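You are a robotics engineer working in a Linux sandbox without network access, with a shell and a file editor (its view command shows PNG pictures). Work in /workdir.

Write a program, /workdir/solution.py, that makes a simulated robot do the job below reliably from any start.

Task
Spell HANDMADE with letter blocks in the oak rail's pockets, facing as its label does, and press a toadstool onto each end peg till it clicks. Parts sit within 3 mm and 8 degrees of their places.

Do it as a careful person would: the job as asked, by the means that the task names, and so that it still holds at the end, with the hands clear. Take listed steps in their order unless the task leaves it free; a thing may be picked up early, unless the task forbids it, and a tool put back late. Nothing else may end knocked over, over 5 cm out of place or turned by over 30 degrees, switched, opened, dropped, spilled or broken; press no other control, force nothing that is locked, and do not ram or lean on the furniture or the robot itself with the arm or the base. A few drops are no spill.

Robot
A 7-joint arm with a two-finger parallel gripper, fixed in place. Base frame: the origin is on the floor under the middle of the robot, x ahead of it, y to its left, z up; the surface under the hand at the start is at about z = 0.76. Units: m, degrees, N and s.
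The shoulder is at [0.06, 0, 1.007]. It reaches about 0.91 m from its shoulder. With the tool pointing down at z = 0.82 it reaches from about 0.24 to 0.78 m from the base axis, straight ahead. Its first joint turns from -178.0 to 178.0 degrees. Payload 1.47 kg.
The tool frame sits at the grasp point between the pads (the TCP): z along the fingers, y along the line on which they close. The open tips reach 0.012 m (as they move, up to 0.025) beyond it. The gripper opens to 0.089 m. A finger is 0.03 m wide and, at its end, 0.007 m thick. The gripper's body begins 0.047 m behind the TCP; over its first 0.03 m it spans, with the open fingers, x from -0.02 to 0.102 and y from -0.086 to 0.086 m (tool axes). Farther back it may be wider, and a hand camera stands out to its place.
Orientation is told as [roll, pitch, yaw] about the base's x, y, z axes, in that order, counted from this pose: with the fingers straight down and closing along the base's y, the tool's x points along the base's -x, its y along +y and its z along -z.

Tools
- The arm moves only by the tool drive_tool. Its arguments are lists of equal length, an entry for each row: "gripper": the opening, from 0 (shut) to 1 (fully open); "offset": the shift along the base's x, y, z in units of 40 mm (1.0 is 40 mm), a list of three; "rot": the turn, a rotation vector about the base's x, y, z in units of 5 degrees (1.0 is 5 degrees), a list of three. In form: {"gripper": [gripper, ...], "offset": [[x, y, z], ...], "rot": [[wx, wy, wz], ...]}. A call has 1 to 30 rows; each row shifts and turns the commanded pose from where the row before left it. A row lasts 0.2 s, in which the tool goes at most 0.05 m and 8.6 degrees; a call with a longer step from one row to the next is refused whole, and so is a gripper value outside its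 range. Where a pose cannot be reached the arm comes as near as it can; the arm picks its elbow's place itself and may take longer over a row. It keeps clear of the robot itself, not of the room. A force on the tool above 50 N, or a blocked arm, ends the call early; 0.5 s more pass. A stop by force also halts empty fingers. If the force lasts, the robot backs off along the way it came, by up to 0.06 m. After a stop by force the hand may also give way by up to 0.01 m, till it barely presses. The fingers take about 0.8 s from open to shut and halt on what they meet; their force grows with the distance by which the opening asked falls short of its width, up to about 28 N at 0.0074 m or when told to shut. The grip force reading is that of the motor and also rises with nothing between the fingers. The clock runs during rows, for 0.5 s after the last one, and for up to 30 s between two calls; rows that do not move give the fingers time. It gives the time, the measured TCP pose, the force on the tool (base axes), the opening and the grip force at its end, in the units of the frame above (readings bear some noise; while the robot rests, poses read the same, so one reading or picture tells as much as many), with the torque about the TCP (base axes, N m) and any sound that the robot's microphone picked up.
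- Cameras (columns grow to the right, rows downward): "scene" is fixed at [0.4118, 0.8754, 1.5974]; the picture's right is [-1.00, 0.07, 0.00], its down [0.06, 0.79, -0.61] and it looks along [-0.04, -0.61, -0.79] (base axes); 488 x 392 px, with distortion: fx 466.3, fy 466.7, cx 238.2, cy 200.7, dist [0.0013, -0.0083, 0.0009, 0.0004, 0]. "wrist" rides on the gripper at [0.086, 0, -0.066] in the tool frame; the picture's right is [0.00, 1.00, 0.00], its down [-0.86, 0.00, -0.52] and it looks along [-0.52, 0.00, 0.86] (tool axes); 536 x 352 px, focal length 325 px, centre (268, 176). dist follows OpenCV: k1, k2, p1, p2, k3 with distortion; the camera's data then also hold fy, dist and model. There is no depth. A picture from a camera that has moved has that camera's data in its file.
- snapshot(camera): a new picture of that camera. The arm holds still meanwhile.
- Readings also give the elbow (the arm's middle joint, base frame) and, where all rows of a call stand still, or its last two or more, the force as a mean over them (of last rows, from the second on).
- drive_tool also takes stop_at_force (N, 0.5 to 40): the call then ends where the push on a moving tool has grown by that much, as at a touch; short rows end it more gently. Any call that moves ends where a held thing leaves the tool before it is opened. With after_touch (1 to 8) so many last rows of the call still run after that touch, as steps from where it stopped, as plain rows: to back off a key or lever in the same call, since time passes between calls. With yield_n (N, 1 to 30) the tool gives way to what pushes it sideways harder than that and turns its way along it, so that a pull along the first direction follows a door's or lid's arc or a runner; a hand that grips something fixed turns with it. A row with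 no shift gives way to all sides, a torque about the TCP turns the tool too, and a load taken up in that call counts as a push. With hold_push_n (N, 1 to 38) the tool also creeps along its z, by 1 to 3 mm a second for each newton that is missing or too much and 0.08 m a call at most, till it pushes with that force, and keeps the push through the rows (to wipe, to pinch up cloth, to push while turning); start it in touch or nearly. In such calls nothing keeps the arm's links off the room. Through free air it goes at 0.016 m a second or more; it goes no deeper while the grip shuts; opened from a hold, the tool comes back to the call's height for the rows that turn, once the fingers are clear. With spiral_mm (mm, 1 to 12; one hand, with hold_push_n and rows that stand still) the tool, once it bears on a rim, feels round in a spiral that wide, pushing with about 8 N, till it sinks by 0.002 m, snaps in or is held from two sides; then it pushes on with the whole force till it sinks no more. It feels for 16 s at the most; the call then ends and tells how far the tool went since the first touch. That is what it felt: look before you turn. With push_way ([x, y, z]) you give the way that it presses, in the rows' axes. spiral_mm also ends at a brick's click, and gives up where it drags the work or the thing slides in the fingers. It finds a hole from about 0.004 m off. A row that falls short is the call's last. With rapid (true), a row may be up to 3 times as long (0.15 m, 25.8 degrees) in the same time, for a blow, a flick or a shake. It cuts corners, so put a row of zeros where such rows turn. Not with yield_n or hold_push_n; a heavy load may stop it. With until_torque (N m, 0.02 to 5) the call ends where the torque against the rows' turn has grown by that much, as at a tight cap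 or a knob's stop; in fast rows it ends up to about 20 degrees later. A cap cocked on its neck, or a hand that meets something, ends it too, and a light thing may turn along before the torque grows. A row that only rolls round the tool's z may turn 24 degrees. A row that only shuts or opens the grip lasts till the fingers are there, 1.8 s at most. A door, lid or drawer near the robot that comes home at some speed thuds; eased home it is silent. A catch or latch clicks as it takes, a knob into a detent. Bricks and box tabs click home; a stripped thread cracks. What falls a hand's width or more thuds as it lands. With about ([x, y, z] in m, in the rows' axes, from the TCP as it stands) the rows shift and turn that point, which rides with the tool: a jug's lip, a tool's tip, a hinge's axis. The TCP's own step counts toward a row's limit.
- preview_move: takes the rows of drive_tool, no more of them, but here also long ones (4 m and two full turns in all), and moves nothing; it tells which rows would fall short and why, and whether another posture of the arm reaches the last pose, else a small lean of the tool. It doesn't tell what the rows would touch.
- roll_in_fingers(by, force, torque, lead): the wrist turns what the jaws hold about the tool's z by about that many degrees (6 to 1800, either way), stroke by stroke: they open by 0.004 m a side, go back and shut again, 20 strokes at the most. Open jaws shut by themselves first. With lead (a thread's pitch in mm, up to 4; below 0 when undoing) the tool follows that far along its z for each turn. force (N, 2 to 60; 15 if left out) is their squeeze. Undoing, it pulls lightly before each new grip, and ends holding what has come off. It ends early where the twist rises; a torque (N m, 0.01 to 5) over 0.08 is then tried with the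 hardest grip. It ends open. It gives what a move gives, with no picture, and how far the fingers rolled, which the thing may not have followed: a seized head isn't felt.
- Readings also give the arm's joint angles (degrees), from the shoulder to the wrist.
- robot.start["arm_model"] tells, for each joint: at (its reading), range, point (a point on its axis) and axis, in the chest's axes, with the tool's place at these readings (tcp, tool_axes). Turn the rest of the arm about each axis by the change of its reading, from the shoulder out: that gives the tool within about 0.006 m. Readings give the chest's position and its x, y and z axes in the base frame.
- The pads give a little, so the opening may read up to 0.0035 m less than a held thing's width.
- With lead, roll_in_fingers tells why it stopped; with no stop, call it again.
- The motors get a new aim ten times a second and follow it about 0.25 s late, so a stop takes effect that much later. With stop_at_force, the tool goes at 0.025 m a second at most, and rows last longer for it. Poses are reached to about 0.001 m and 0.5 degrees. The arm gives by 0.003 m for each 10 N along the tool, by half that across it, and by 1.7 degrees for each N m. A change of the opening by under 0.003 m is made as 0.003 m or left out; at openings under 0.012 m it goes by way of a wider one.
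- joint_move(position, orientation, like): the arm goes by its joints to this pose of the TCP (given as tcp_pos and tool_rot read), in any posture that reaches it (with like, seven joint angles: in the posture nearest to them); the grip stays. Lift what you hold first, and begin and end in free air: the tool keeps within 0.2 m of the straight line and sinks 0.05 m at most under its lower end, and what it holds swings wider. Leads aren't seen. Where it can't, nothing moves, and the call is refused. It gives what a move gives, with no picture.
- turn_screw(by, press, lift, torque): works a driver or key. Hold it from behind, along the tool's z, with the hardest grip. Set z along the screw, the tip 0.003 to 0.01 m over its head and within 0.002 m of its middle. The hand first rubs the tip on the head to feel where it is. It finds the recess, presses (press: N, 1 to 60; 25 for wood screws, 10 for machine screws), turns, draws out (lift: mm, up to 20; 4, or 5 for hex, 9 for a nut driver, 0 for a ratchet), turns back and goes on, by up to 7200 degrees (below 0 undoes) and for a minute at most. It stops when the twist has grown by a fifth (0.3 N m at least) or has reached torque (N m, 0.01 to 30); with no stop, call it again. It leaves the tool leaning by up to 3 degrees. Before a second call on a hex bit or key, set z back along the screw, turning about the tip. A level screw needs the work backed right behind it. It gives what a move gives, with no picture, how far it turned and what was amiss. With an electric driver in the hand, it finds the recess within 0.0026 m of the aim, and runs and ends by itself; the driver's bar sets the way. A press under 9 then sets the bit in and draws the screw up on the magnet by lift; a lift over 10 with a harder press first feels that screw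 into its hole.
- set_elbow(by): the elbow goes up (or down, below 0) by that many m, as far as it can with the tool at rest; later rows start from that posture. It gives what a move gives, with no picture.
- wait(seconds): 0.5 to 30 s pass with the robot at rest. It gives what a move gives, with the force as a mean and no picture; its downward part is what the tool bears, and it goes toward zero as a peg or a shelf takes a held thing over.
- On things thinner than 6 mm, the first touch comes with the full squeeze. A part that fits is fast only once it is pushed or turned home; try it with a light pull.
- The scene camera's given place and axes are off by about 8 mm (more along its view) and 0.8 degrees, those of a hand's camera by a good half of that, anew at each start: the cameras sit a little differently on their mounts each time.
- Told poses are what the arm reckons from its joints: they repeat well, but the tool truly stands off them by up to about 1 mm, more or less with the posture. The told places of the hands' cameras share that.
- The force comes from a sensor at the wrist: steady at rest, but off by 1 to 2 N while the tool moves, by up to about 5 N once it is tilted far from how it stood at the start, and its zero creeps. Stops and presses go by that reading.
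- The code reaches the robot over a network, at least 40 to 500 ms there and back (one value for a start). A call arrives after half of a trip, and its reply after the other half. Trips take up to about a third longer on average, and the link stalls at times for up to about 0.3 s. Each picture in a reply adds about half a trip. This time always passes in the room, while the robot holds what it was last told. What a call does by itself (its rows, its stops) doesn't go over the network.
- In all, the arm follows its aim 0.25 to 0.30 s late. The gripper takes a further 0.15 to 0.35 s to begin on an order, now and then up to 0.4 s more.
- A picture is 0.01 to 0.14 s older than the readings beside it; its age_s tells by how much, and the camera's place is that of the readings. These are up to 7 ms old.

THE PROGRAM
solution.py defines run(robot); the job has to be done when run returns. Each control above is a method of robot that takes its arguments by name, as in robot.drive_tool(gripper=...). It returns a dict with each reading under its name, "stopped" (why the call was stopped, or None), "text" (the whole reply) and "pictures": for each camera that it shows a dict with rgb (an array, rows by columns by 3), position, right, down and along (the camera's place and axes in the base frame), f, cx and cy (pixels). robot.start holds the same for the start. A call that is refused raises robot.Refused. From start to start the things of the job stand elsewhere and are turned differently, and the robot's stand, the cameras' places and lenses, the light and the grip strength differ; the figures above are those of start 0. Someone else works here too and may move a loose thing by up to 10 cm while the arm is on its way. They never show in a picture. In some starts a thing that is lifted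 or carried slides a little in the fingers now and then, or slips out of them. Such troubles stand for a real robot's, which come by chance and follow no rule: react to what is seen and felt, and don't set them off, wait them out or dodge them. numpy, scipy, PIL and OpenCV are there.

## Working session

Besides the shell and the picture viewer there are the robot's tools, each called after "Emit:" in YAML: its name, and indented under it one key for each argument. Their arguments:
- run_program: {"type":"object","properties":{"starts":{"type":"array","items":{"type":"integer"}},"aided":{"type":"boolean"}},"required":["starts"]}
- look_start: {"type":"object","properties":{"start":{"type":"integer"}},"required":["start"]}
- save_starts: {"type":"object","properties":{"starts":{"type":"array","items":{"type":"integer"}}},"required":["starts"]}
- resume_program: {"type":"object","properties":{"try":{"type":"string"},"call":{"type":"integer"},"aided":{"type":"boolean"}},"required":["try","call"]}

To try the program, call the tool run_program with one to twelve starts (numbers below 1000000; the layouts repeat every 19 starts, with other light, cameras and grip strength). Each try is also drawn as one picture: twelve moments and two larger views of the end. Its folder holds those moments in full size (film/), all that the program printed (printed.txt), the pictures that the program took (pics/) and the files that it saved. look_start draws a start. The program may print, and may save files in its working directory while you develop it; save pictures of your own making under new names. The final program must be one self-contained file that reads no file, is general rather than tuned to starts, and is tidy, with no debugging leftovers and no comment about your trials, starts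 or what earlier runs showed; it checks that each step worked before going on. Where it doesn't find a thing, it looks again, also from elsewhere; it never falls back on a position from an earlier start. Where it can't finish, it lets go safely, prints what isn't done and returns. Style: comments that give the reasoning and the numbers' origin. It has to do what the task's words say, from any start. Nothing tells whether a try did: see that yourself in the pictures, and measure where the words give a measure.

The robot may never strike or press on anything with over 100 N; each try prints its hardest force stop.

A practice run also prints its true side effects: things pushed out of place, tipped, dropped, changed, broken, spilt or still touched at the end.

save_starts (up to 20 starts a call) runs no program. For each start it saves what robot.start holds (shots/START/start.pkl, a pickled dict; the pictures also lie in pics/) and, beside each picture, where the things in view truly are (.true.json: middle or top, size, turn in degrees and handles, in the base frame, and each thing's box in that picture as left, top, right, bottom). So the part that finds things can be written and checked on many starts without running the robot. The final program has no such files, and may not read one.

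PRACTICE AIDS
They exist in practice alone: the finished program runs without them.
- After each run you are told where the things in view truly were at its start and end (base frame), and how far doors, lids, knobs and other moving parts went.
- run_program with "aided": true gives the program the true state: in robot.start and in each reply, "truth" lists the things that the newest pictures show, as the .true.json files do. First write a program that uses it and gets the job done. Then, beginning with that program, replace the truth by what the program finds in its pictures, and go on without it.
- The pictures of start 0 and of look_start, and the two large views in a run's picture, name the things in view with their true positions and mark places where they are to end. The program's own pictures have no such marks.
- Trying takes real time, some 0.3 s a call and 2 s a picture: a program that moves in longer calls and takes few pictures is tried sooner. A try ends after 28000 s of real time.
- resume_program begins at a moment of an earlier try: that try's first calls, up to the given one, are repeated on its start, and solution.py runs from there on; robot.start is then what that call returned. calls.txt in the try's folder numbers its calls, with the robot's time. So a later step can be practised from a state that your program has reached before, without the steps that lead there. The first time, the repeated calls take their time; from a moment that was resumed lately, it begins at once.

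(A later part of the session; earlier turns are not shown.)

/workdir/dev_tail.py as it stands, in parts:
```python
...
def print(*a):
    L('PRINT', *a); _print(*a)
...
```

Emit:
run_program:
  starts: [1024,1025,1026,1027,1028,1029,1030,1031,1032,1033,1034,1035]

```text
start 1024: the program ran to its end; ended at 476 s after 226 calls; force stops 0; side effects: none; picture: runs/047_start1024/film.png
truly, at the start (base frame, m): oak sign rail middle [0.335, 0.411, 0.785], turned -42.0 degrees; red letter block middle [0.382, 0.212, 0.785], turned -169.0 degrees; blue letter block middle [0.109, 0.482, 0.785], turned 143.0 degrees; green letter block middle [0.113, 0.581, 0.785], turned -81.0 degrees; orange letter block middle [0.636, 0.2, 0.785], turned 137.0 degrees; purple letter block middle [0.395, 0.465, 0.785], turned -43.0 degrees; blue letter block middle [0.271, 0.309, 0.785], turned -7.0 degrees; orange letter block middle [0.171, 0.458, 0.785], turned 56.0 degrees; pink letter block middle [0.471, 0.402, 0.785], turned -108.0 degrees; wooden toadstool middle [-0.025, 0.616, 0.783], turned -46.0 degrees; wooden toadstool middle [0.519, 0.121, 0.783], turned 72.0 degrees; teal letter block middle [0.191, 0.368, 0.785], turned -65.0 degrees; cream gift card middle [0.421, 0.548, 0.76], turned -31.0 degrees; blue gift card middle [0.537, 0.46, 0.76], turned -54.0 degrees; bag of carded green buttons middle [0.323, 0.655, 0.765], turned -31.0 degrees
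truly, at the end (base frame, m): oak sign rail middle [0.336, 0.41, 0.785], turned -41.0 degrees; red letter block middle [0.221, 0.512, 0.813], turned -41.0 degrees; blue letter block middle [0.254, 0.482, 0.813], turned -41.0 degrees; green letter block middle [0.286, 0.454, 0.813], turned -42.0 degrees; orange letter block middle [0.419, 0.337, 0.813], turned -41.0 degrees; purple letter block middle [0.353, 0.395, 0.813], turned -41.0 degrees; blue letter block middle [0.386, 0.366, 0.813], turned -41.0 degrees; orange letter block middle [0.319, 0.424, 0.813], turned -40.0 degrees; pink letter block middle [0.452, 0.308, 0.813], turned -41.0 degrees; wooden toadstool middle [0.184, 0.544, 0.824], turned -87.0 degrees; wooden toadstool middle [0.488, 0.275, 0.824], turned 70.0 degrees; teal letter block middle [0.191, 0.368, 0.785], turned -65.0 degrees; cream gift card middle [0.421, 0.548, 0.76], turned -31.0 degrees; black letter block middle [0.042, 0.594, 0.785], turned -39.0 degrees
truly, parts that move: kitchen scale tare button slides from 0 (shut) to 2 (open) mm: -0 at the start, -0 to -0 on the way, -0 at the end
HANDMADE is spelt and both toadstools have clicked home.

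start 1025: the program ran to its end; ended at 531 s after 224 calls; force stops 0; side effects: none; picture: runs/047_start1025/film.png
truly, at the start (base frame, m): oak sign rail middle [0.494, 0.348, 0.785], turned -45.0 degrees; red letter block middle [0.717, 0.184, 0.785], turned -99.0 degrees; blue letter block middle [0.262, 0.524, 0.785], turned -146.0 degrees; green letter block middle [0.524, 0.426, 0.785], turned 9.0 degrees; orange letter block middle [0.681, 0.265, 0.785], turned 39.0 degrees; purple letter block middle [0.204, 0.555, 0.785], turned 65.0 degrees; blue letter block middle [0.395, 0.335, 0.785], turned 70.0 degrees; orange letter block middle [0.324, 0.305, 0.785], turned 175.0 degrees; pink letter block middle [0.668, 0.0, 0.785], turned -148.0 degrees; wooden toadstool middle [0.265, 0.368, 0.783], turned -83.0 degrees; wooden toadstool middle [0.506, 0.156, 0.783], turned 22.0 degrees; black letter block middle [0.219, 0.488, 0.785], turned -39.0 degrees; teal letter block middle [0.368, 0.262, 0.785], turned -65.0 degrees
truly, at the end (base frame, m): oak sign rail middle [0.495, 0.347, 0.785], turned -45.0 degrees; red letter block middle [0.386, 0.456, 0.813], turned -44.0 degrees; blue letter block middle [0.542, 0.3, 0.813], turned -45.0 degrees; green letter block middle [0.448, 0.393, 0.813], turned -45.0 degrees; orange letter block middle [0.572, 0.269, 0.813], turned -45.0 degrees; purple letter block middle [0.51, 0.331, 0.813], turned -45.0 degrees; blue letter block middle [0.417, 0.424, 0.813], turned -45.0 degrees; orange letter block middle [0.48, 0.362, 0.813], turned -45.0 degrees; pink letter block middle [0.604, 0.238, 0.813], turned -46.0 degrees; wooden toadstool middle [0.351, 0.491, 0.824], turned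 -28.0 degrees; wooden toadstool middle [0.638, 0.203, 0.824], turned 37.0 degrees; teal letter block middle [0.368, 0.262, 0.785], turned -65.0 degrees; cream gift card middle [0.598, 0.442, 0.76], turned -31.0 degrees; bag of carded green buttons middle [0.5, 0.549, 0.765], turned -31.0 degrees
HANDMADE is spelt and both toadstools have clicked home.

start 1026: the program ran to its end; ended at 424 s after 225 calls; force stops 0; side effects: none; picture: runs/047_start1026/film.png
truly, at the start (base frame, m): oak sign rail middle [0.551, 0.368, 0.785], turned -47.0 degrees; red letter block middle [0.736, 0.315, 0.785], turned -21.0 degrees; blue letter block middle [0.255, 0.438, 0.785], turned -85.0 degrees; green letter block middle [0.425, 0.37, 0.785], turned 87.0 degrees; orange letter block middle [0.62, 0.19, 0.785], turned 12.0 degrees; purple letter block middle [0.353, 0.416, 0.785], turned 47.0 degrees; blue letter block middle [0.644, 0.134, 0.785], turned -9.0 degrees; orange letter block middle [0.466, 0.276, 0.785], turned -148.0 degrees; pink letter block middle [0.67, 0.372, 0.785], turned 8.0 degrees; wooden toadstool middle [0.248, 0.615, 0.783], turned -46.0 degrees; wooden toadstool middle [0.767, 0.122, 0.783], turned 44.0 degrees; teal letter block middle [0.403, 0.297, 0.785], turned -65.0 degrees
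truly, at the end (base frame, m): oak sign rail middle [0.55, 0.367, 0.785], turned -47.0 degrees; red letter block middle [0.445, 0.479, 0.813], turned -47.0 degrees; blue letter block middle [0.476, 0.447, 0.813], turned -47.0 degrees; green letter block middle [0.506, 0.415, 0.813], turned -47.0 degrees; orange letter block middle [0.626, 0.286, 0.813], turned -47.0 degrees; purple letter block middle [0.566, 0.351, 0.813], turned -47.0 degrees; blue letter block middle [0.596, 0.318, 0.813], turned -47.0 degrees; orange letter block middle [0.535, 0.384, 0.813], turned -47.0 degrees; pink letter block middle [0.656, 0.254, 0.813], turned -47.0 degrees; wooden toadstool middle [0.412, 0.515, 0.824], turned 107.0 degrees; wooden toadstool middle [0.689, 0.219, 0.824], turned -24.0 degrees; teal letter block middle [0.403, 0.297, 0.785], turned -65.0 degrees; cream gift card middle [0.633, 0.478, 0.76], turned -31.0 degrees; blue gift card middle [0.749, 0.389, 0.76], turned -54.0 degrees
HANDMADE is spelt and both toadstools have clicked home.

start 1027: the program ran to its end; ended at 683 s after 276 calls; force stops 0; side effects: none; picture: runs/047_start1027/film.png
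truly, at the start (base frame, m): oak sign rail middle [0.318, 0.365, 0.785], turned -47.0 degrees; red letter block middle [0.598, 0.118, 0.785], turned -140.0 degrees; blue letter block middle [0.008, 0.472, 0.785], turned -176.0 degrees; green letter block middle [0.5, 0.317, 0.785], turned 114.0 degrees; orange letter block middle [0.587, 0.037, 0.785], turned 143.0 degrees; purple letter block middle [0.036, 0.533, 0.785], turned 57.0 degrees; blue letter block middle [0.385, 0.19, 0.785], turned -144.0 degrees; orange letter block middle [0.091, 0.383, 0.785], turned -172.0 degrees; pink letter block middle [0.407, 0.127, 0.785], turned 149.0 degrees; wooden toadstool middle [0.138, 0.567, 0.783], turned 62.0 degrees; wooden toadstool middle [0.531, 0.157, 0.783], turned -52.0 degrees; teal letter block middle [0.226, 0.262, 0.785], turned -65.0 degrees; weighing bowl middle [0.675, 0.223, 0.783], turned -45.0 degrees
truly, at the end (base frame, m): oak sign rail middle [0.319, 0.364, 0.785], turned -47.0 degrees; red letter block middle [0.214, 0.476, 0.813], turned -47.0 degrees; blue letter block middle [0.243, 0.444, 0.813], turned -47.0 degrees; green letter block middle [0.274, 0.412, 0.813], turned -47.0 degrees; orange letter block middle [0.395, 0.284, 0.813], turned -47.0 degrees; purple letter block middle [0.334, 0.348, 0.813], turned -47.0 degrees; blue letter block middle [0.364, 0.317, 0.813], turned -47.0 degrees; orange letter block middle [0.304, 0.38, 0.813], turned -47.0 degrees; pink letter block middle [0.424, 0.252, 0.813], turned -47.0 degrees; wooden toadstool middle [0.18, 0.512, 0.824], turned 75.0 degrees; wooden toadstool middle [0.458, 0.216, 0.824], turned -59.0 degrees; teal letter block middle [0.226, 0.262, 0.785], turned -65.0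 degrees; black letter block middle [0.078, 0.488, 0.785], turned -39.0 degrees; bag of carded green buttons middle [0.358, 0.55, 0.765], turned -31.0 degrees; cream gift card middle [0.456, 0.442, 0.76], turned -31.0 degrees
D: it slipped out of the fingers
HANDMADE is spelt and both toadstools have clicked home.

start 1028: the program ran to its end; ended at 506 s after 222 calls; force stops 0; side effects: none; picture: runs/047_start1028/film.png
truly, at the start (base frame, m): oak sign rail middle [0.322, 0.378, 0.785], turned -45.0 degrees; red letter block middle [0.453, 0.103, 0.785], turned -93.0 degrees; blue letter block middle [0.106, 0.544, 0.785], turned -87.0 degrees; green letter block middle [0.292, 0.295, 0.785], turned -163.0 degrees; orange letter block middle [0.57, 0.143, 0.785], turned 151.0 degrees; purple letter block middle [0.442, 0.354, 0.785], turned -137.0 degrees; blue letter block middle [0.339, 0.255, 0.785], turned 177.0 degrees; orange letter block middle [0.128, 0.396, 0.785], turned -105.0 degrees; pink letter block middle [0.271, 0.203, 0.785], turned 149.0 degrees; wooden toadstool middle [0.068, 0.617, 0.783], turned -92.0 degrees; wooden toadstool middle [0.366, 0.191, 0.783], turned -121.0 degrees; weighing bowl middle [0.64, 0.258, 0.783], turned -45.0 degrees; teal letter block middle [0.191, 0.297, 0.785], turned -65.0 degrees
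truly, at the end (base frame, m): oak sign rail middle [0.322, 0.379, 0.785], turned -45.0 degrees; red letter block middle [0.213, 0.488, 0.813], turned -45.0 degrees; blue letter block middle [0.244, 0.457, 0.813], turned -45.0 degrees; green letter block middle [0.275, 0.426, 0.813], turned -45.0 degrees; orange letter block middle [0.399, 0.301, 0.813], turned -45.0 degrees; purple letter block middle [0.337, 0.363, 0.813], turned -44.0 degrees; blue letter block middle [0.369, 0.332, 0.813], turned -45.0 degrees; orange letter block middle [0.306, 0.395, 0.813], turned -45.0 degrees; pink letter block middle [0.431, 0.27, 0.813], turned -45.0 degrees; wooden toadstool middle [0.178, 0.522, 0.824], turned -57.0 degrees; wooden toadstool middle [0.465, 0.235, 0.824], turned -85.0 degrees; teal letter block middle [0.191, 0.297, 0.785], turned -65.0 degrees; black letter block middle [0.042, 0.523, 0.785], turned -39.0 degrees; cream gift card middle [0.421, 0.477, 0.76], turned -31.0 degrees; bag of carded green buttons middle [0.323, 0.585, 0.765], turned -31.0 degrees
HANDMADE is spelt and both toadstools have clicked home.

start 1029: the program ran to its end; ended at 504 s after 236 calls; force stops 0; side effects: none; picture: runs/047_start1029/film.png
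truly, at the start (base frame, m): oak sign rail middle [0.479, 0.421, 0.785], turned -44.0 degrees; red letter block middle [0.647, 0.173, 0.785], turned 171.0 degrees; blue letter block middle [0.222, 0.631, 0.785], turned 98.0 degrees; green letter block middle [0.483, 0.523, 0.785], turned 59.0 degrees; orange letter block middle [0.631, 0.375, 0.785], turned 100.0 degrees; purple letter block middle [0.256, 0.764, 0.785], turned -119.0 degrees; blue letter block middle [0.445, 0.315, 0.785], turned 158.0 degrees; orange letter block middle [0.129, 0.571, 0.785], turned 114.0 degrees; pink letter block middle [0.48, 0.243, 0.785], turned -161.0 degrees; wooden toadstool middle [0.268, 0.464, 0.783], turned 142.0 degrees; wooden toadstool middle [0.527, 0.186, 0.783], turned 138.0 degrees; teal letter block middle [0.332, 0.368, 0.785], turned -65.0 degrees
truly, at the end (base frame, m): oak sign rail middle [0.48, 0.42, 0.785], turned -44.0 degrees; red letter block middle [0.369, 0.527, 0.813], turned -44.0 degrees; blue letter block middle [0.528, 0.374, 0.813], turned -44.0 degrees; green letter block middle [0.433, 0.466, 0.813], turned -44.0 degrees; orange letter block middle [0.465, 0.435, 0.813], turned -44.0 degrees; purple letter block middle [0.496, 0.406, 0.813], turned -44.0 degrees; blue letter block middle [0.401, 0.496, 0.813], turned -44.0 degrees; orange letter block middle [0.56, 0.344, 0.813], turned -44.0 degrees; pink letter block middle [0.591, 0.314, 0.813], turned -45.0 degrees; wooden toadstool middle [0.334, 0.561, 0.824], turned 118.0 degrees; wooden toadstool middle [0.626, 0.28, 0.824], turned 115.0 degrees; teal letter block middle [0.332, 0.368, 0.785], turned -65.0 degrees; black letter block middle [0.184, 0.594, 0.785], turned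 -39.0 degrees; cream gift card middle [0.562, 0.548, 0.76], turned -31.0 degrees; bag of carded green buttons middle [0.464, 0.656, 0.765], turned -31.0 degrees
N: it slipped out of the fingers
HANDMADE is spelt and both toadstools have clicked home.

start 1030: the program ran to its end; ended at 547 s after 267 calls; force stops 0; side effects: none; picture: runs/047_start1030/film.png
truly, at the start (base frame, m): oak sign rail middle [0.423, 0.356, 0.785], turned -46.0 degrees; red letter block middle [0.649, 0.142, 0.785], turned -16.0 degrees; blue letter block middle [0.322, 0.335, 0.785], turned 87.0 degrees; green letter block middle [0.421, 0.247, 0.785], turned 100.0 degrees; orange letter block middle [0.332, 0.206, 0.785], turned 106.0 degrees; purple letter block middle [0.206, 0.454, 0.785], turned -159.0 degrees; blue letter block middle [0.229, 0.377, 0.785], turned -6.0 degrees; orange letter block middle [0.586, 0.138, 0.785], turned -54.0 degrees; pink letter block middle [0.522, 0.365, 0.785], turned -164.0 degrees; wooden toadstool middle [0.142, 0.421, 0.783], turned -26.0 degrees; wooden toadstool middle [0.416, 0.16, 0.783], turned 159.0 degrees; teal letter block middle [0.297, 0.262, 0.785], turned -65.0 degrees; cream gift card middle [0.527, 0.442, 0.76], turned -31.0 degrees; bag of carded green buttons middle [0.429, 0.55, 0.765], turned -31.0 degrees; black letter block middle [0.148, 0.488, 0.785], turned -39.0 degrees; blue gift card middle [0.643, 0.354, 0.76], turned -54.0 degrees
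truly, at the end (base frame, m): oak sign rail middle [0.423, 0.355, 0.785], turned -46.0 degrees; red letter block middle [0.316, 0.467, 0.813], turned -47.0 degrees; blue letter block middle [0.347, 0.435, 0.813], turned -47.0 degrees; green letter block middle [0.378, 0.403, 0.813], turned -47.0 degrees; orange letter block middle [0.408, 0.371, 0.813], turned -46.0 degrees; purple letter block middle [0.439, 0.339, 0.813], turned -46.0 degrees; blue letter block middle [0.468, 0.307, 0.813], turned -47.0 degrees; orange letter block middle [0.499, 0.276, 0.813], turned -47.0 degrees; pink letter block middle [0.529, 0.244, 0.813], turned -46.0 degrees; wooden toadstool middle [0.282, 0.502, 0.824], turned 87.0 degrees; wooden toadstool middle [0.563, 0.209, 0.824], turned -7.0 degrees; teal letter block middle [0.297, 0.262, 0.785], turned -65.0 degrees; black letter block middle [0.148, 0.488, 0.785], turned -39.0 degrees; bag of carded green buttons middle [0.429, 0.55, 0.765], turned -31.0 degrees; cream gift card middle [0.527, 0.442, 0.76], turned -31.0 degrees
A: it slipped out of the fingers
E: there is no room for the fingers
HANDMADE is spelt and both toadstools have clicked home.

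start 1031: the program ran to its end; ended at 467 s after 229 calls; force stops 0; side effects: none; picture: runs/047_start1031/film.png
truly, at the start (base frame, m): oak sign rail middle [0.293, 0.411, 0.785], turned -44.0 degrees; red letter block middle [0.397, 0.168, 0.785], turned -38.0 degrees; blue letter block middle [0.086, 0.51, 0.785], turned -141.0 degrees; green letter block middle [-0.035, 0.604, 0.785], turned 169.0 degrees; orange letter block middle [0.273, 0.214, 0.785], turned 141.0 degrees; purple letter block middle [0.091, 0.735, 0.785], turned -142.0 degrees; blue letter block middle [0.265, 0.306, 0.785], turned 131.0 degrees; orange letter block middle [0.217, 0.357, 0.785], turned -76.0 degrees; pink letter block middle [0.429, 0.379, 0.785], turned 106.0 degrees; wooden toadstool middle [0.132, 0.43, 0.783], turned 4.0 degrees; wooden toadstool middle [0.559, 0.173, 0.783], turned 110.0 degrees; teal letter block middle [0.155, 0.332, 0.785], turned -65.0 degrees; cream gift card middle [0.385, 0.513, 0.76], turned -31.0 degrees; bag of carded green buttons middle [0.288, 0.62, 0.765], turned -31.0 degrees; blue gift card middle [0.502, 0.424, 0.76], turned -54.0 degrees; black letter block middle [0.007, 0.559, 0.785], turned -39.0 degrees
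truly, at the end (base frame, m): oak sign rail middle [0.293, 0.411, 0.785], turned -45.0 degrees; red letter block middle [0.184, 0.519, 0.813], turned -45.0 degrees; blue letter block middle [0.216, 0.488, 0.813], turned -45.0 degrees; green letter block middle [0.246, 0.457, 0.813], turned -44.0 degrees; orange letter block middle [0.372, 0.334, 0.813], turned -44.0 degrees; purple letter block middle [0.309, 0.396, 0.813], turned -44.0 degrees; blue letter block middle [0.34, 0.364, 0.813], turned -44.0 degrees; orange letter block middle [0.278, 0.426, 0.813], turned -45.0 degrees; pink letter block middle [0.404, 0.303, 0.813], turned -45.0 degrees; wooden toadstool middle [0.149, 0.553, 0.824], turned 41.0 degrees; wooden toadstool middle [0.438, 0.269, 0.824], turned 85.0 degrees; teal letter block middle [0.155, 0.332, 0.785], turned -65.0 degrees; black letter block middle [0.007, 0.559, 0.785], turned -39.0 degrees; cream gift card middle [0.385, 0.513, 0.76], turned -31.0 degrees
HANDMADE is spelt and both toadstools have clicked home.

start 1032: the program ran to its end; ended at 515 s after 225 calls; force stops 0; side effects: none; picture: runs/047_start1032/film.png
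truly, at the start (base frame, m): oak sign rail middle [0.472, 0.383, 0.785], turned -43.0 degrees; red letter block middle [0.679, 0.067, 0.785], turned 140.0 degrees; blue letter block middle [0.4, 0.317, 0.785], turned 11.0 degrees; green letter block middle [0.337, 0.41, 0.785], turned 154.0 degrees; orange letter block middle [0.502, 0.184, 0.785], turned -175.0 degrees; purple letter block middle [0.224, 0.401, 0.785], turned -123.0 degrees; blue letter block middle [0.262, 0.36, 0.785], turned 9.0 degrees; orange letter block middle [0.199, 0.471, 0.785], turned -133.0 degrees; pink letter block middle [0.619, 0.341, 0.785], turned -19.0 degrees; wooden toadstool middle [0.273, 0.464, 0.783], turned 108.0 degrees; wooden toadstool middle [0.452, 0.257, 0.783], turned -42.0 degrees; teal letter block middle [0.332, 0.297, 0.785], turned -65.0 degrees; cream gift card middle [0.562, 0.478, 0.76], turned -31.0 degrees; blue gift card middle [0.679, 0.389, 0.76], turned -54.0 degrees
truly, at the end (base frame, m): oak sign rail middle [0.473, 0.383, 0.785], turned -43.0 degrees; red letter block middle [0.361, 0.489, 0.813], turned -43.0 degrees; blue letter block middle [0.393, 0.459, 0.813], turned -42.0 degrees; green letter block middle [0.425, 0.429, 0.813], turned -43.0 degrees; orange letter block middle [0.457, 0.399, 0.813], turned -43.0 degrees; purple letter block middle [0.489, 0.368, 0.813], turned -43.0 degrees; blue letter block middle [0.521, 0.339, 0.813], turned -43.0 degrees; orange letter block middle [0.554, 0.308, 0.813], turned -43.0 degrees; pink letter block middle [0.585, 0.277, 0.813], turned -43.0 degrees; wooden toadstool middle [0.325, 0.522, 0.824], turned 46.0 degrees; wooden toadstool middle [0.621, 0.244, 0.824], turned -166.0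 degrees; teal letter block middle [0.332, 0.297, 0.785], turned -65.0 degrees; cream gift card middle [0.562, 0.478, 0.76], turned -31.0 degrees; blue gift card middle [0.679, 0.389, 0.76], turned -54.0 degrees; bag of carded green buttons middle [0.464, 0.585, 0.765], turned -31.0 degrees
HANDMADE is spelt and both toadstools have clicked home.

start 1033: the program ran to its end; ended at 456 s after 230 calls; force stops 0; side effects: none; picture: runs/047_start1033/film.png
truly, at the start (base frame, m): oak sign rail middle [0.392, 0.449, 0.785], turned -45.0 degrees; red letter block middle [0.542, 0.423, 0.785], turned -124.0 degrees; blue letter block middle [0.083, 0.557, 0.785], turned -82.0 degrees; green letter block middle [0.204, 0.516, 0.785], turned 120.0 degrees; orange letter block middle [0.468, 0.172, 0.785], turned 127.0 degrees; purple letter block middle [0.415, 0.526, 0.785], turned 96.0 degrees; blue letter block middle [0.407, 0.303, 0.785], turned -137.0 degrees; orange letter block middle [0.157, 0.464, 0.785], turned -85.0 degrees; pink letter block middle [0.563, 0.114, 0.785], turned 72.0 degrees; wooden toadstool middle [0.156, 0.687, 0.783], turned 136.0 degrees; wooden toadstool middle [0.458, 0.269, 0.783], turned -151.0 degrees
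truly, at the end (base frame, m): oak sign rail middle [0.392, 0.449, 0.785], turned -45.0 degrees; red letter block middle [0.283, 0.558, 0.813], turned -46.0 degrees; blue letter block middle [0.313, 0.526, 0.813], turned -45.0 degrees; green letter block middle [0.345, 0.495, 0.813], turned -45.0 degrees; orange letter block middle [0.469, 0.371, 0.813], turned -45.0 degrees; purple letter block middle [0.407, 0.433, 0.813], turned -44.0 degrees; blue letter block middle [0.439, 0.403, 0.813], turned -44.0 degrees; orange letter block middle [0.376, 0.464, 0.813], turned -45.0 degrees; pink letter block middle [0.502, 0.34, 0.813], turned -45.0 degrees; wooden toadstool middle [0.248, 0.592, 0.824], turned -150.0 degrees; wooden toadstool middle [0.536, 0.306, 0.824], turned -77.0 degrees; teal letter block middle [0.261, 0.368, 0.785], turned -65.0 degrees; black letter block middle [0.113, 0.594, 0.785], turned -39.0 degrees; cream gift card middle [0.491, 0.548, 0.76], turned -31.0 degrees; bag of carded green buttons middle [0.394, 0.656, 0.765], turned -31.0 degrees
HANDMADE is spelt and both toadstools have clicked home.

start 1034: the program ran to its end; ended at 432 s after 221 calls; force stops 0; side effects: none; picture: runs/047_start1034/film.png
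truly, at the start (base frame, m): oak sign rail middle [0.357, 0.343, 0.785], turned -45.0 degrees; red letter block middle [0.417, 0.167, 0.785], turned -167.0 degrees; blue letter block middle [0.162, 0.576, 0.785], turned -150.0 degrees; green letter block middle [0.308, 0.291, 0.785], turned -32.0 degrees; orange letter block middle [0.524, 0.295, 0.785], turned -23.0 degrees; purple letter block middle [0.289, 0.222, 0.785], turned -145.0 degrees; blue letter block middle [0.37, 0.211, 0.785], turned 158.0 degrees; orange letter block middle [0.461, 0.338, 0.785], turned 51.0 degrees; pink letter block middle [0.467, 0.132, 0.785], turned -102.0 degrees; wooden toadstool middle [0.026, 0.525, 0.783], turned -140.0 degrees; wooden toadstool middle [0.561, 0.135, 0.783], turned -131.0 degrees; weighing bowl middle [0.675, 0.223, 0.783], turned -45.0 degrees; teal letter block middle [0.226, 0.262, 0.785], turned -65.0 degrees; blue gift card middle [0.573, 0.354, 0.76], turned -54.0 degrees
truly, at the end (base frame, m): oak sign rail middle [0.358, 0.343, 0.785], turned -45.0 degrees; red letter block middle [0.25, 0.453, 0.813], turned -45.0 degrees; blue letter block middle [0.281, 0.421, 0.813], turned -45.0 degrees; green letter block middle [0.312, 0.39, 0.813], turned -45.0 degrees; orange letter block middle [0.436, 0.265, 0.813], turned -46.0 degrees; purple letter block middle [0.374, 0.328, 0.813], turned -44.0 degrees; blue letter block middle [0.405, 0.297, 0.813], turned -45.0 degrees; orange letter block middle [0.343, 0.359, 0.813], turned -45.0 degrees; pink letter block middle [0.467, 0.235, 0.813], turned -45.0 degrees; wooden toadstool middle [0.215, 0.487, 0.824], turned -168.0 degrees; wooden toadstool middle [0.501, 0.199, 0.824], turned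 103.0 degrees; teal letter block middle [0.226, 0.262, 0.785], turned -65.0 degrees; black letter block middle [0.078, 0.488, 0.785], turned -39.0 degrees; cream gift card middle [0.456, 0.442, 0.76], turned -31.0 degrees; bag of carded green buttons middle [0.358, 0.55, 0.765], turned -31.0 degrees
HANDMADE is spelt and both toadstools have clicked home.

start 1035: the program ran to its end; ended at 750 s after 328 calls; force stops 0; side effects: none; picture: runs/047_start1035/film.png
truly, at the start (base frame, m): oak sign rail middle [0.284, 0.401, 0.785], turned -45.0 degrees; red letter block middle [0.245, 0.246, 0.785], turned 125.0 degrees; blue letter block middle [0.1, 0.468, 0.785], turned 136.0 degrees; green letter block middle [-0.031, 0.612, 0.785], turned 14.0 degrees; orange letter block middle [0.297, 0.198, 0.785], turned 101.0 degrees; purple letter block middle [0.412, 0.398, 0.785], turned -47.0 degrees; blue letter block middle [0.482, 0.345, 0.785], turned -113.0 degrees; orange letter block middle [0.197, 0.37, 0.785], turned 69.0 degrees; pink letter block middle [0.516, 0.198, 0.785], turned -151.0 degrees; wooden toadstool middle [0.092, 0.601, 0.783], turned -71.0 degrees; wooden toadstool middle [0.464, 0.114, 0.783], turned -99.0 degrees; weighing bowl middle [0.604, 0.294, 0.783], turned -45.0 degrees
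truly, at the end (base frame, m): oak sign rail middle [0.284, 0.4, 0.785], turned -45.0 degrees; red letter block middle [0.175, 0.508, 0.813], turned -45.0 degrees; blue letter block middle [0.207, 0.477, 0.813], turned -45.0 degrees; green letter block middle [0.238, 0.446, 0.813], turned -45.0 degrees; orange letter block middle [0.363, 0.323, 0.813], turned -45.0 degrees; purple letter block middle [0.301, 0.384, 0.813], turned -44.0 degrees; blue letter block middle [0.331, 0.354, 0.813], turned -44.0 degrees; orange letter block middle [0.269, 0.415, 0.813], turned -45.0 degrees; pink letter block middle [0.394, 0.291, 0.813], turned -45.0 degrees; wooden toadstool middle [0.14, 0.543, 0.824], turned -96.0 degrees; wooden toadstool middle [0.429, 0.257, 0.824], turned -60.0 degrees; teal letter block middle [0.155, 0.332, 0.785], turned -65.0 degrees; black letter block middle [0.007, 0.559, 0.785], turned -39.0 degrees; cream gift card middle [0.385, 0.513, 0.76], turned -31.0 degrees
toadstool: the fingers didn't close on it as they should
toadstool: it slipped out of the fingers
HANDMADE is spelt and both toadstools have clicked home.
```

```bash
cd /workdir && cat > chk47.py <<'EOF'
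import numpy as np
# rail x,y,yaw ; then H A N D M A D E (x,y,yaw) as listed ; two toadstools
D={
1024:"336 410 -41;221 512 -41;254 482 -41;286 454 -42;419 337 -41;353 395 -41;386 366 -41;319 424 -40;452 308 -41;184 544;488 275",
1025:"495 347 -45;386 456 -44;542 300 -45;448 393 -45;572 269 -45;510 331 -45;417 424 -45;480 362 -45;604 238 -46;351 491;638 203",
1026:"550 367 -47;445 479 -47;476 447 -47;506 415 -47;626 286 -47;566 351 -47;596 318 -47;535 384 -47;656 254 -47;412 515;689 219",
1027:"319 364 -47;214 476 -47;243 444 -47;274 412 -47;395 284 -47;334 348 -47;364 317 -47;304 380 -47;424 252 -47;180 512;458 216",
1028:"322 379 -45;213 488 -45;244 457 -45;275 426 -45;399 301 -45;337 363 -44;369 332 -45;306 395 -45;431 270 -45;178 522;465 235",
1029:"480 420 -44;369 527 -44;528 374 -44;433 466 -44;465 435 -44;496 406 -44;401 496 -44;560 344 -44;591 314 -45;334 561;626 280",
1030:"423 355 -46;316 467 -47;347 435 -47;378 403 -47;408 371 -46;439 339 -46;468 307 -47;499 276 -47;529 244 -46;282 502;563 209",
1031:"293 411 -45;184 519 -45;216 488 -45;246 457 -44;372 334 -44;309 396 -44;340 364 -44;278 426 -45;404 303 -45;149 553;438 269",
1032:"473 383 -43;361 489 -43;393 459 -42;425 429 -43;457 399 -43;489 368 -43;521 339 -43;554 308 -43;585 277 -43;325 522;621 244",
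1033:"392 449 -45;283 558 -46;313 526 -45;345 495 -45;469 371 -45;407 433 -44;439 403 -44;376 464 -45;502 340 -45;248 592;536 306",
1034:"358 343 -45;250 453 -45;281 421 -45;312 390 -45;436 265 -46;374 328 -44;405 297 -45;343 359 -45;467 235 -45;215 487;501 199",
1035:"284 400 -45;175 508 -45;207 477 -45;238 446 -45;363 323 -45;301 384 -44;331 354 -44;269 415 -45;394 291 -45;140 543;429 257"}
for s,t in D.items():
    r=[list(map(float,x.split())) for x in t.split(';')]
    c=np.array(r[0][:2]); a=np.radians(r[0][2]); R=np.array([[np.cos(a),np.sin(a)],[-np.sin(a),np.cos(a)]])
    P=np.array([R@(np.array(p[:2])-c) for p in r[1:]])
    order=np.argsort(P[:8,0]); word=''.join('HANDMADE'[k] for k in order)
    want=np.r_[(np.arange(8)-3.5)*44,-203,203]; got=np.r_[P[order],P[8:][np.argsort(P[8:,0])]]
    print(s,word,'worst mm %.1f'%np.hypot(got[:,0]-want,got[:,1]).max(),'worst deg',max(abs(p[2]-r[0][2]) for p in r[1:9]))
EOF
python3 chk47.py
```

```text
1024 HANDMADE worst mm 2.2 worst deg 1.0
1025 HANDMADE worst mm 0.8 worst deg 1.0
1026 HANDMADE worst mm 1.2 worst deg 0.0
1027 HANDMADE worst mm 1.3 worst deg 0.0
1028 HANDMADE worst mm 0.8 worst deg 1.0
1029 HANDMADE worst mm 1.3 worst deg 1.0
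1030 HANDMADE worst mm 1.2 worst deg 1.0
1031 HANDMADE worst mm 2.3 worst deg 1.0
1032 HANDMADE worst mm 1.2 worst deg 1.0
1033 HANDMADE worst mm 1.4 worst deg 1.0
1034 HANDMADE worst mm 1.4 worst deg 1.0
1035 HANDMADE worst mm 1.6 worst deg 1.0
```

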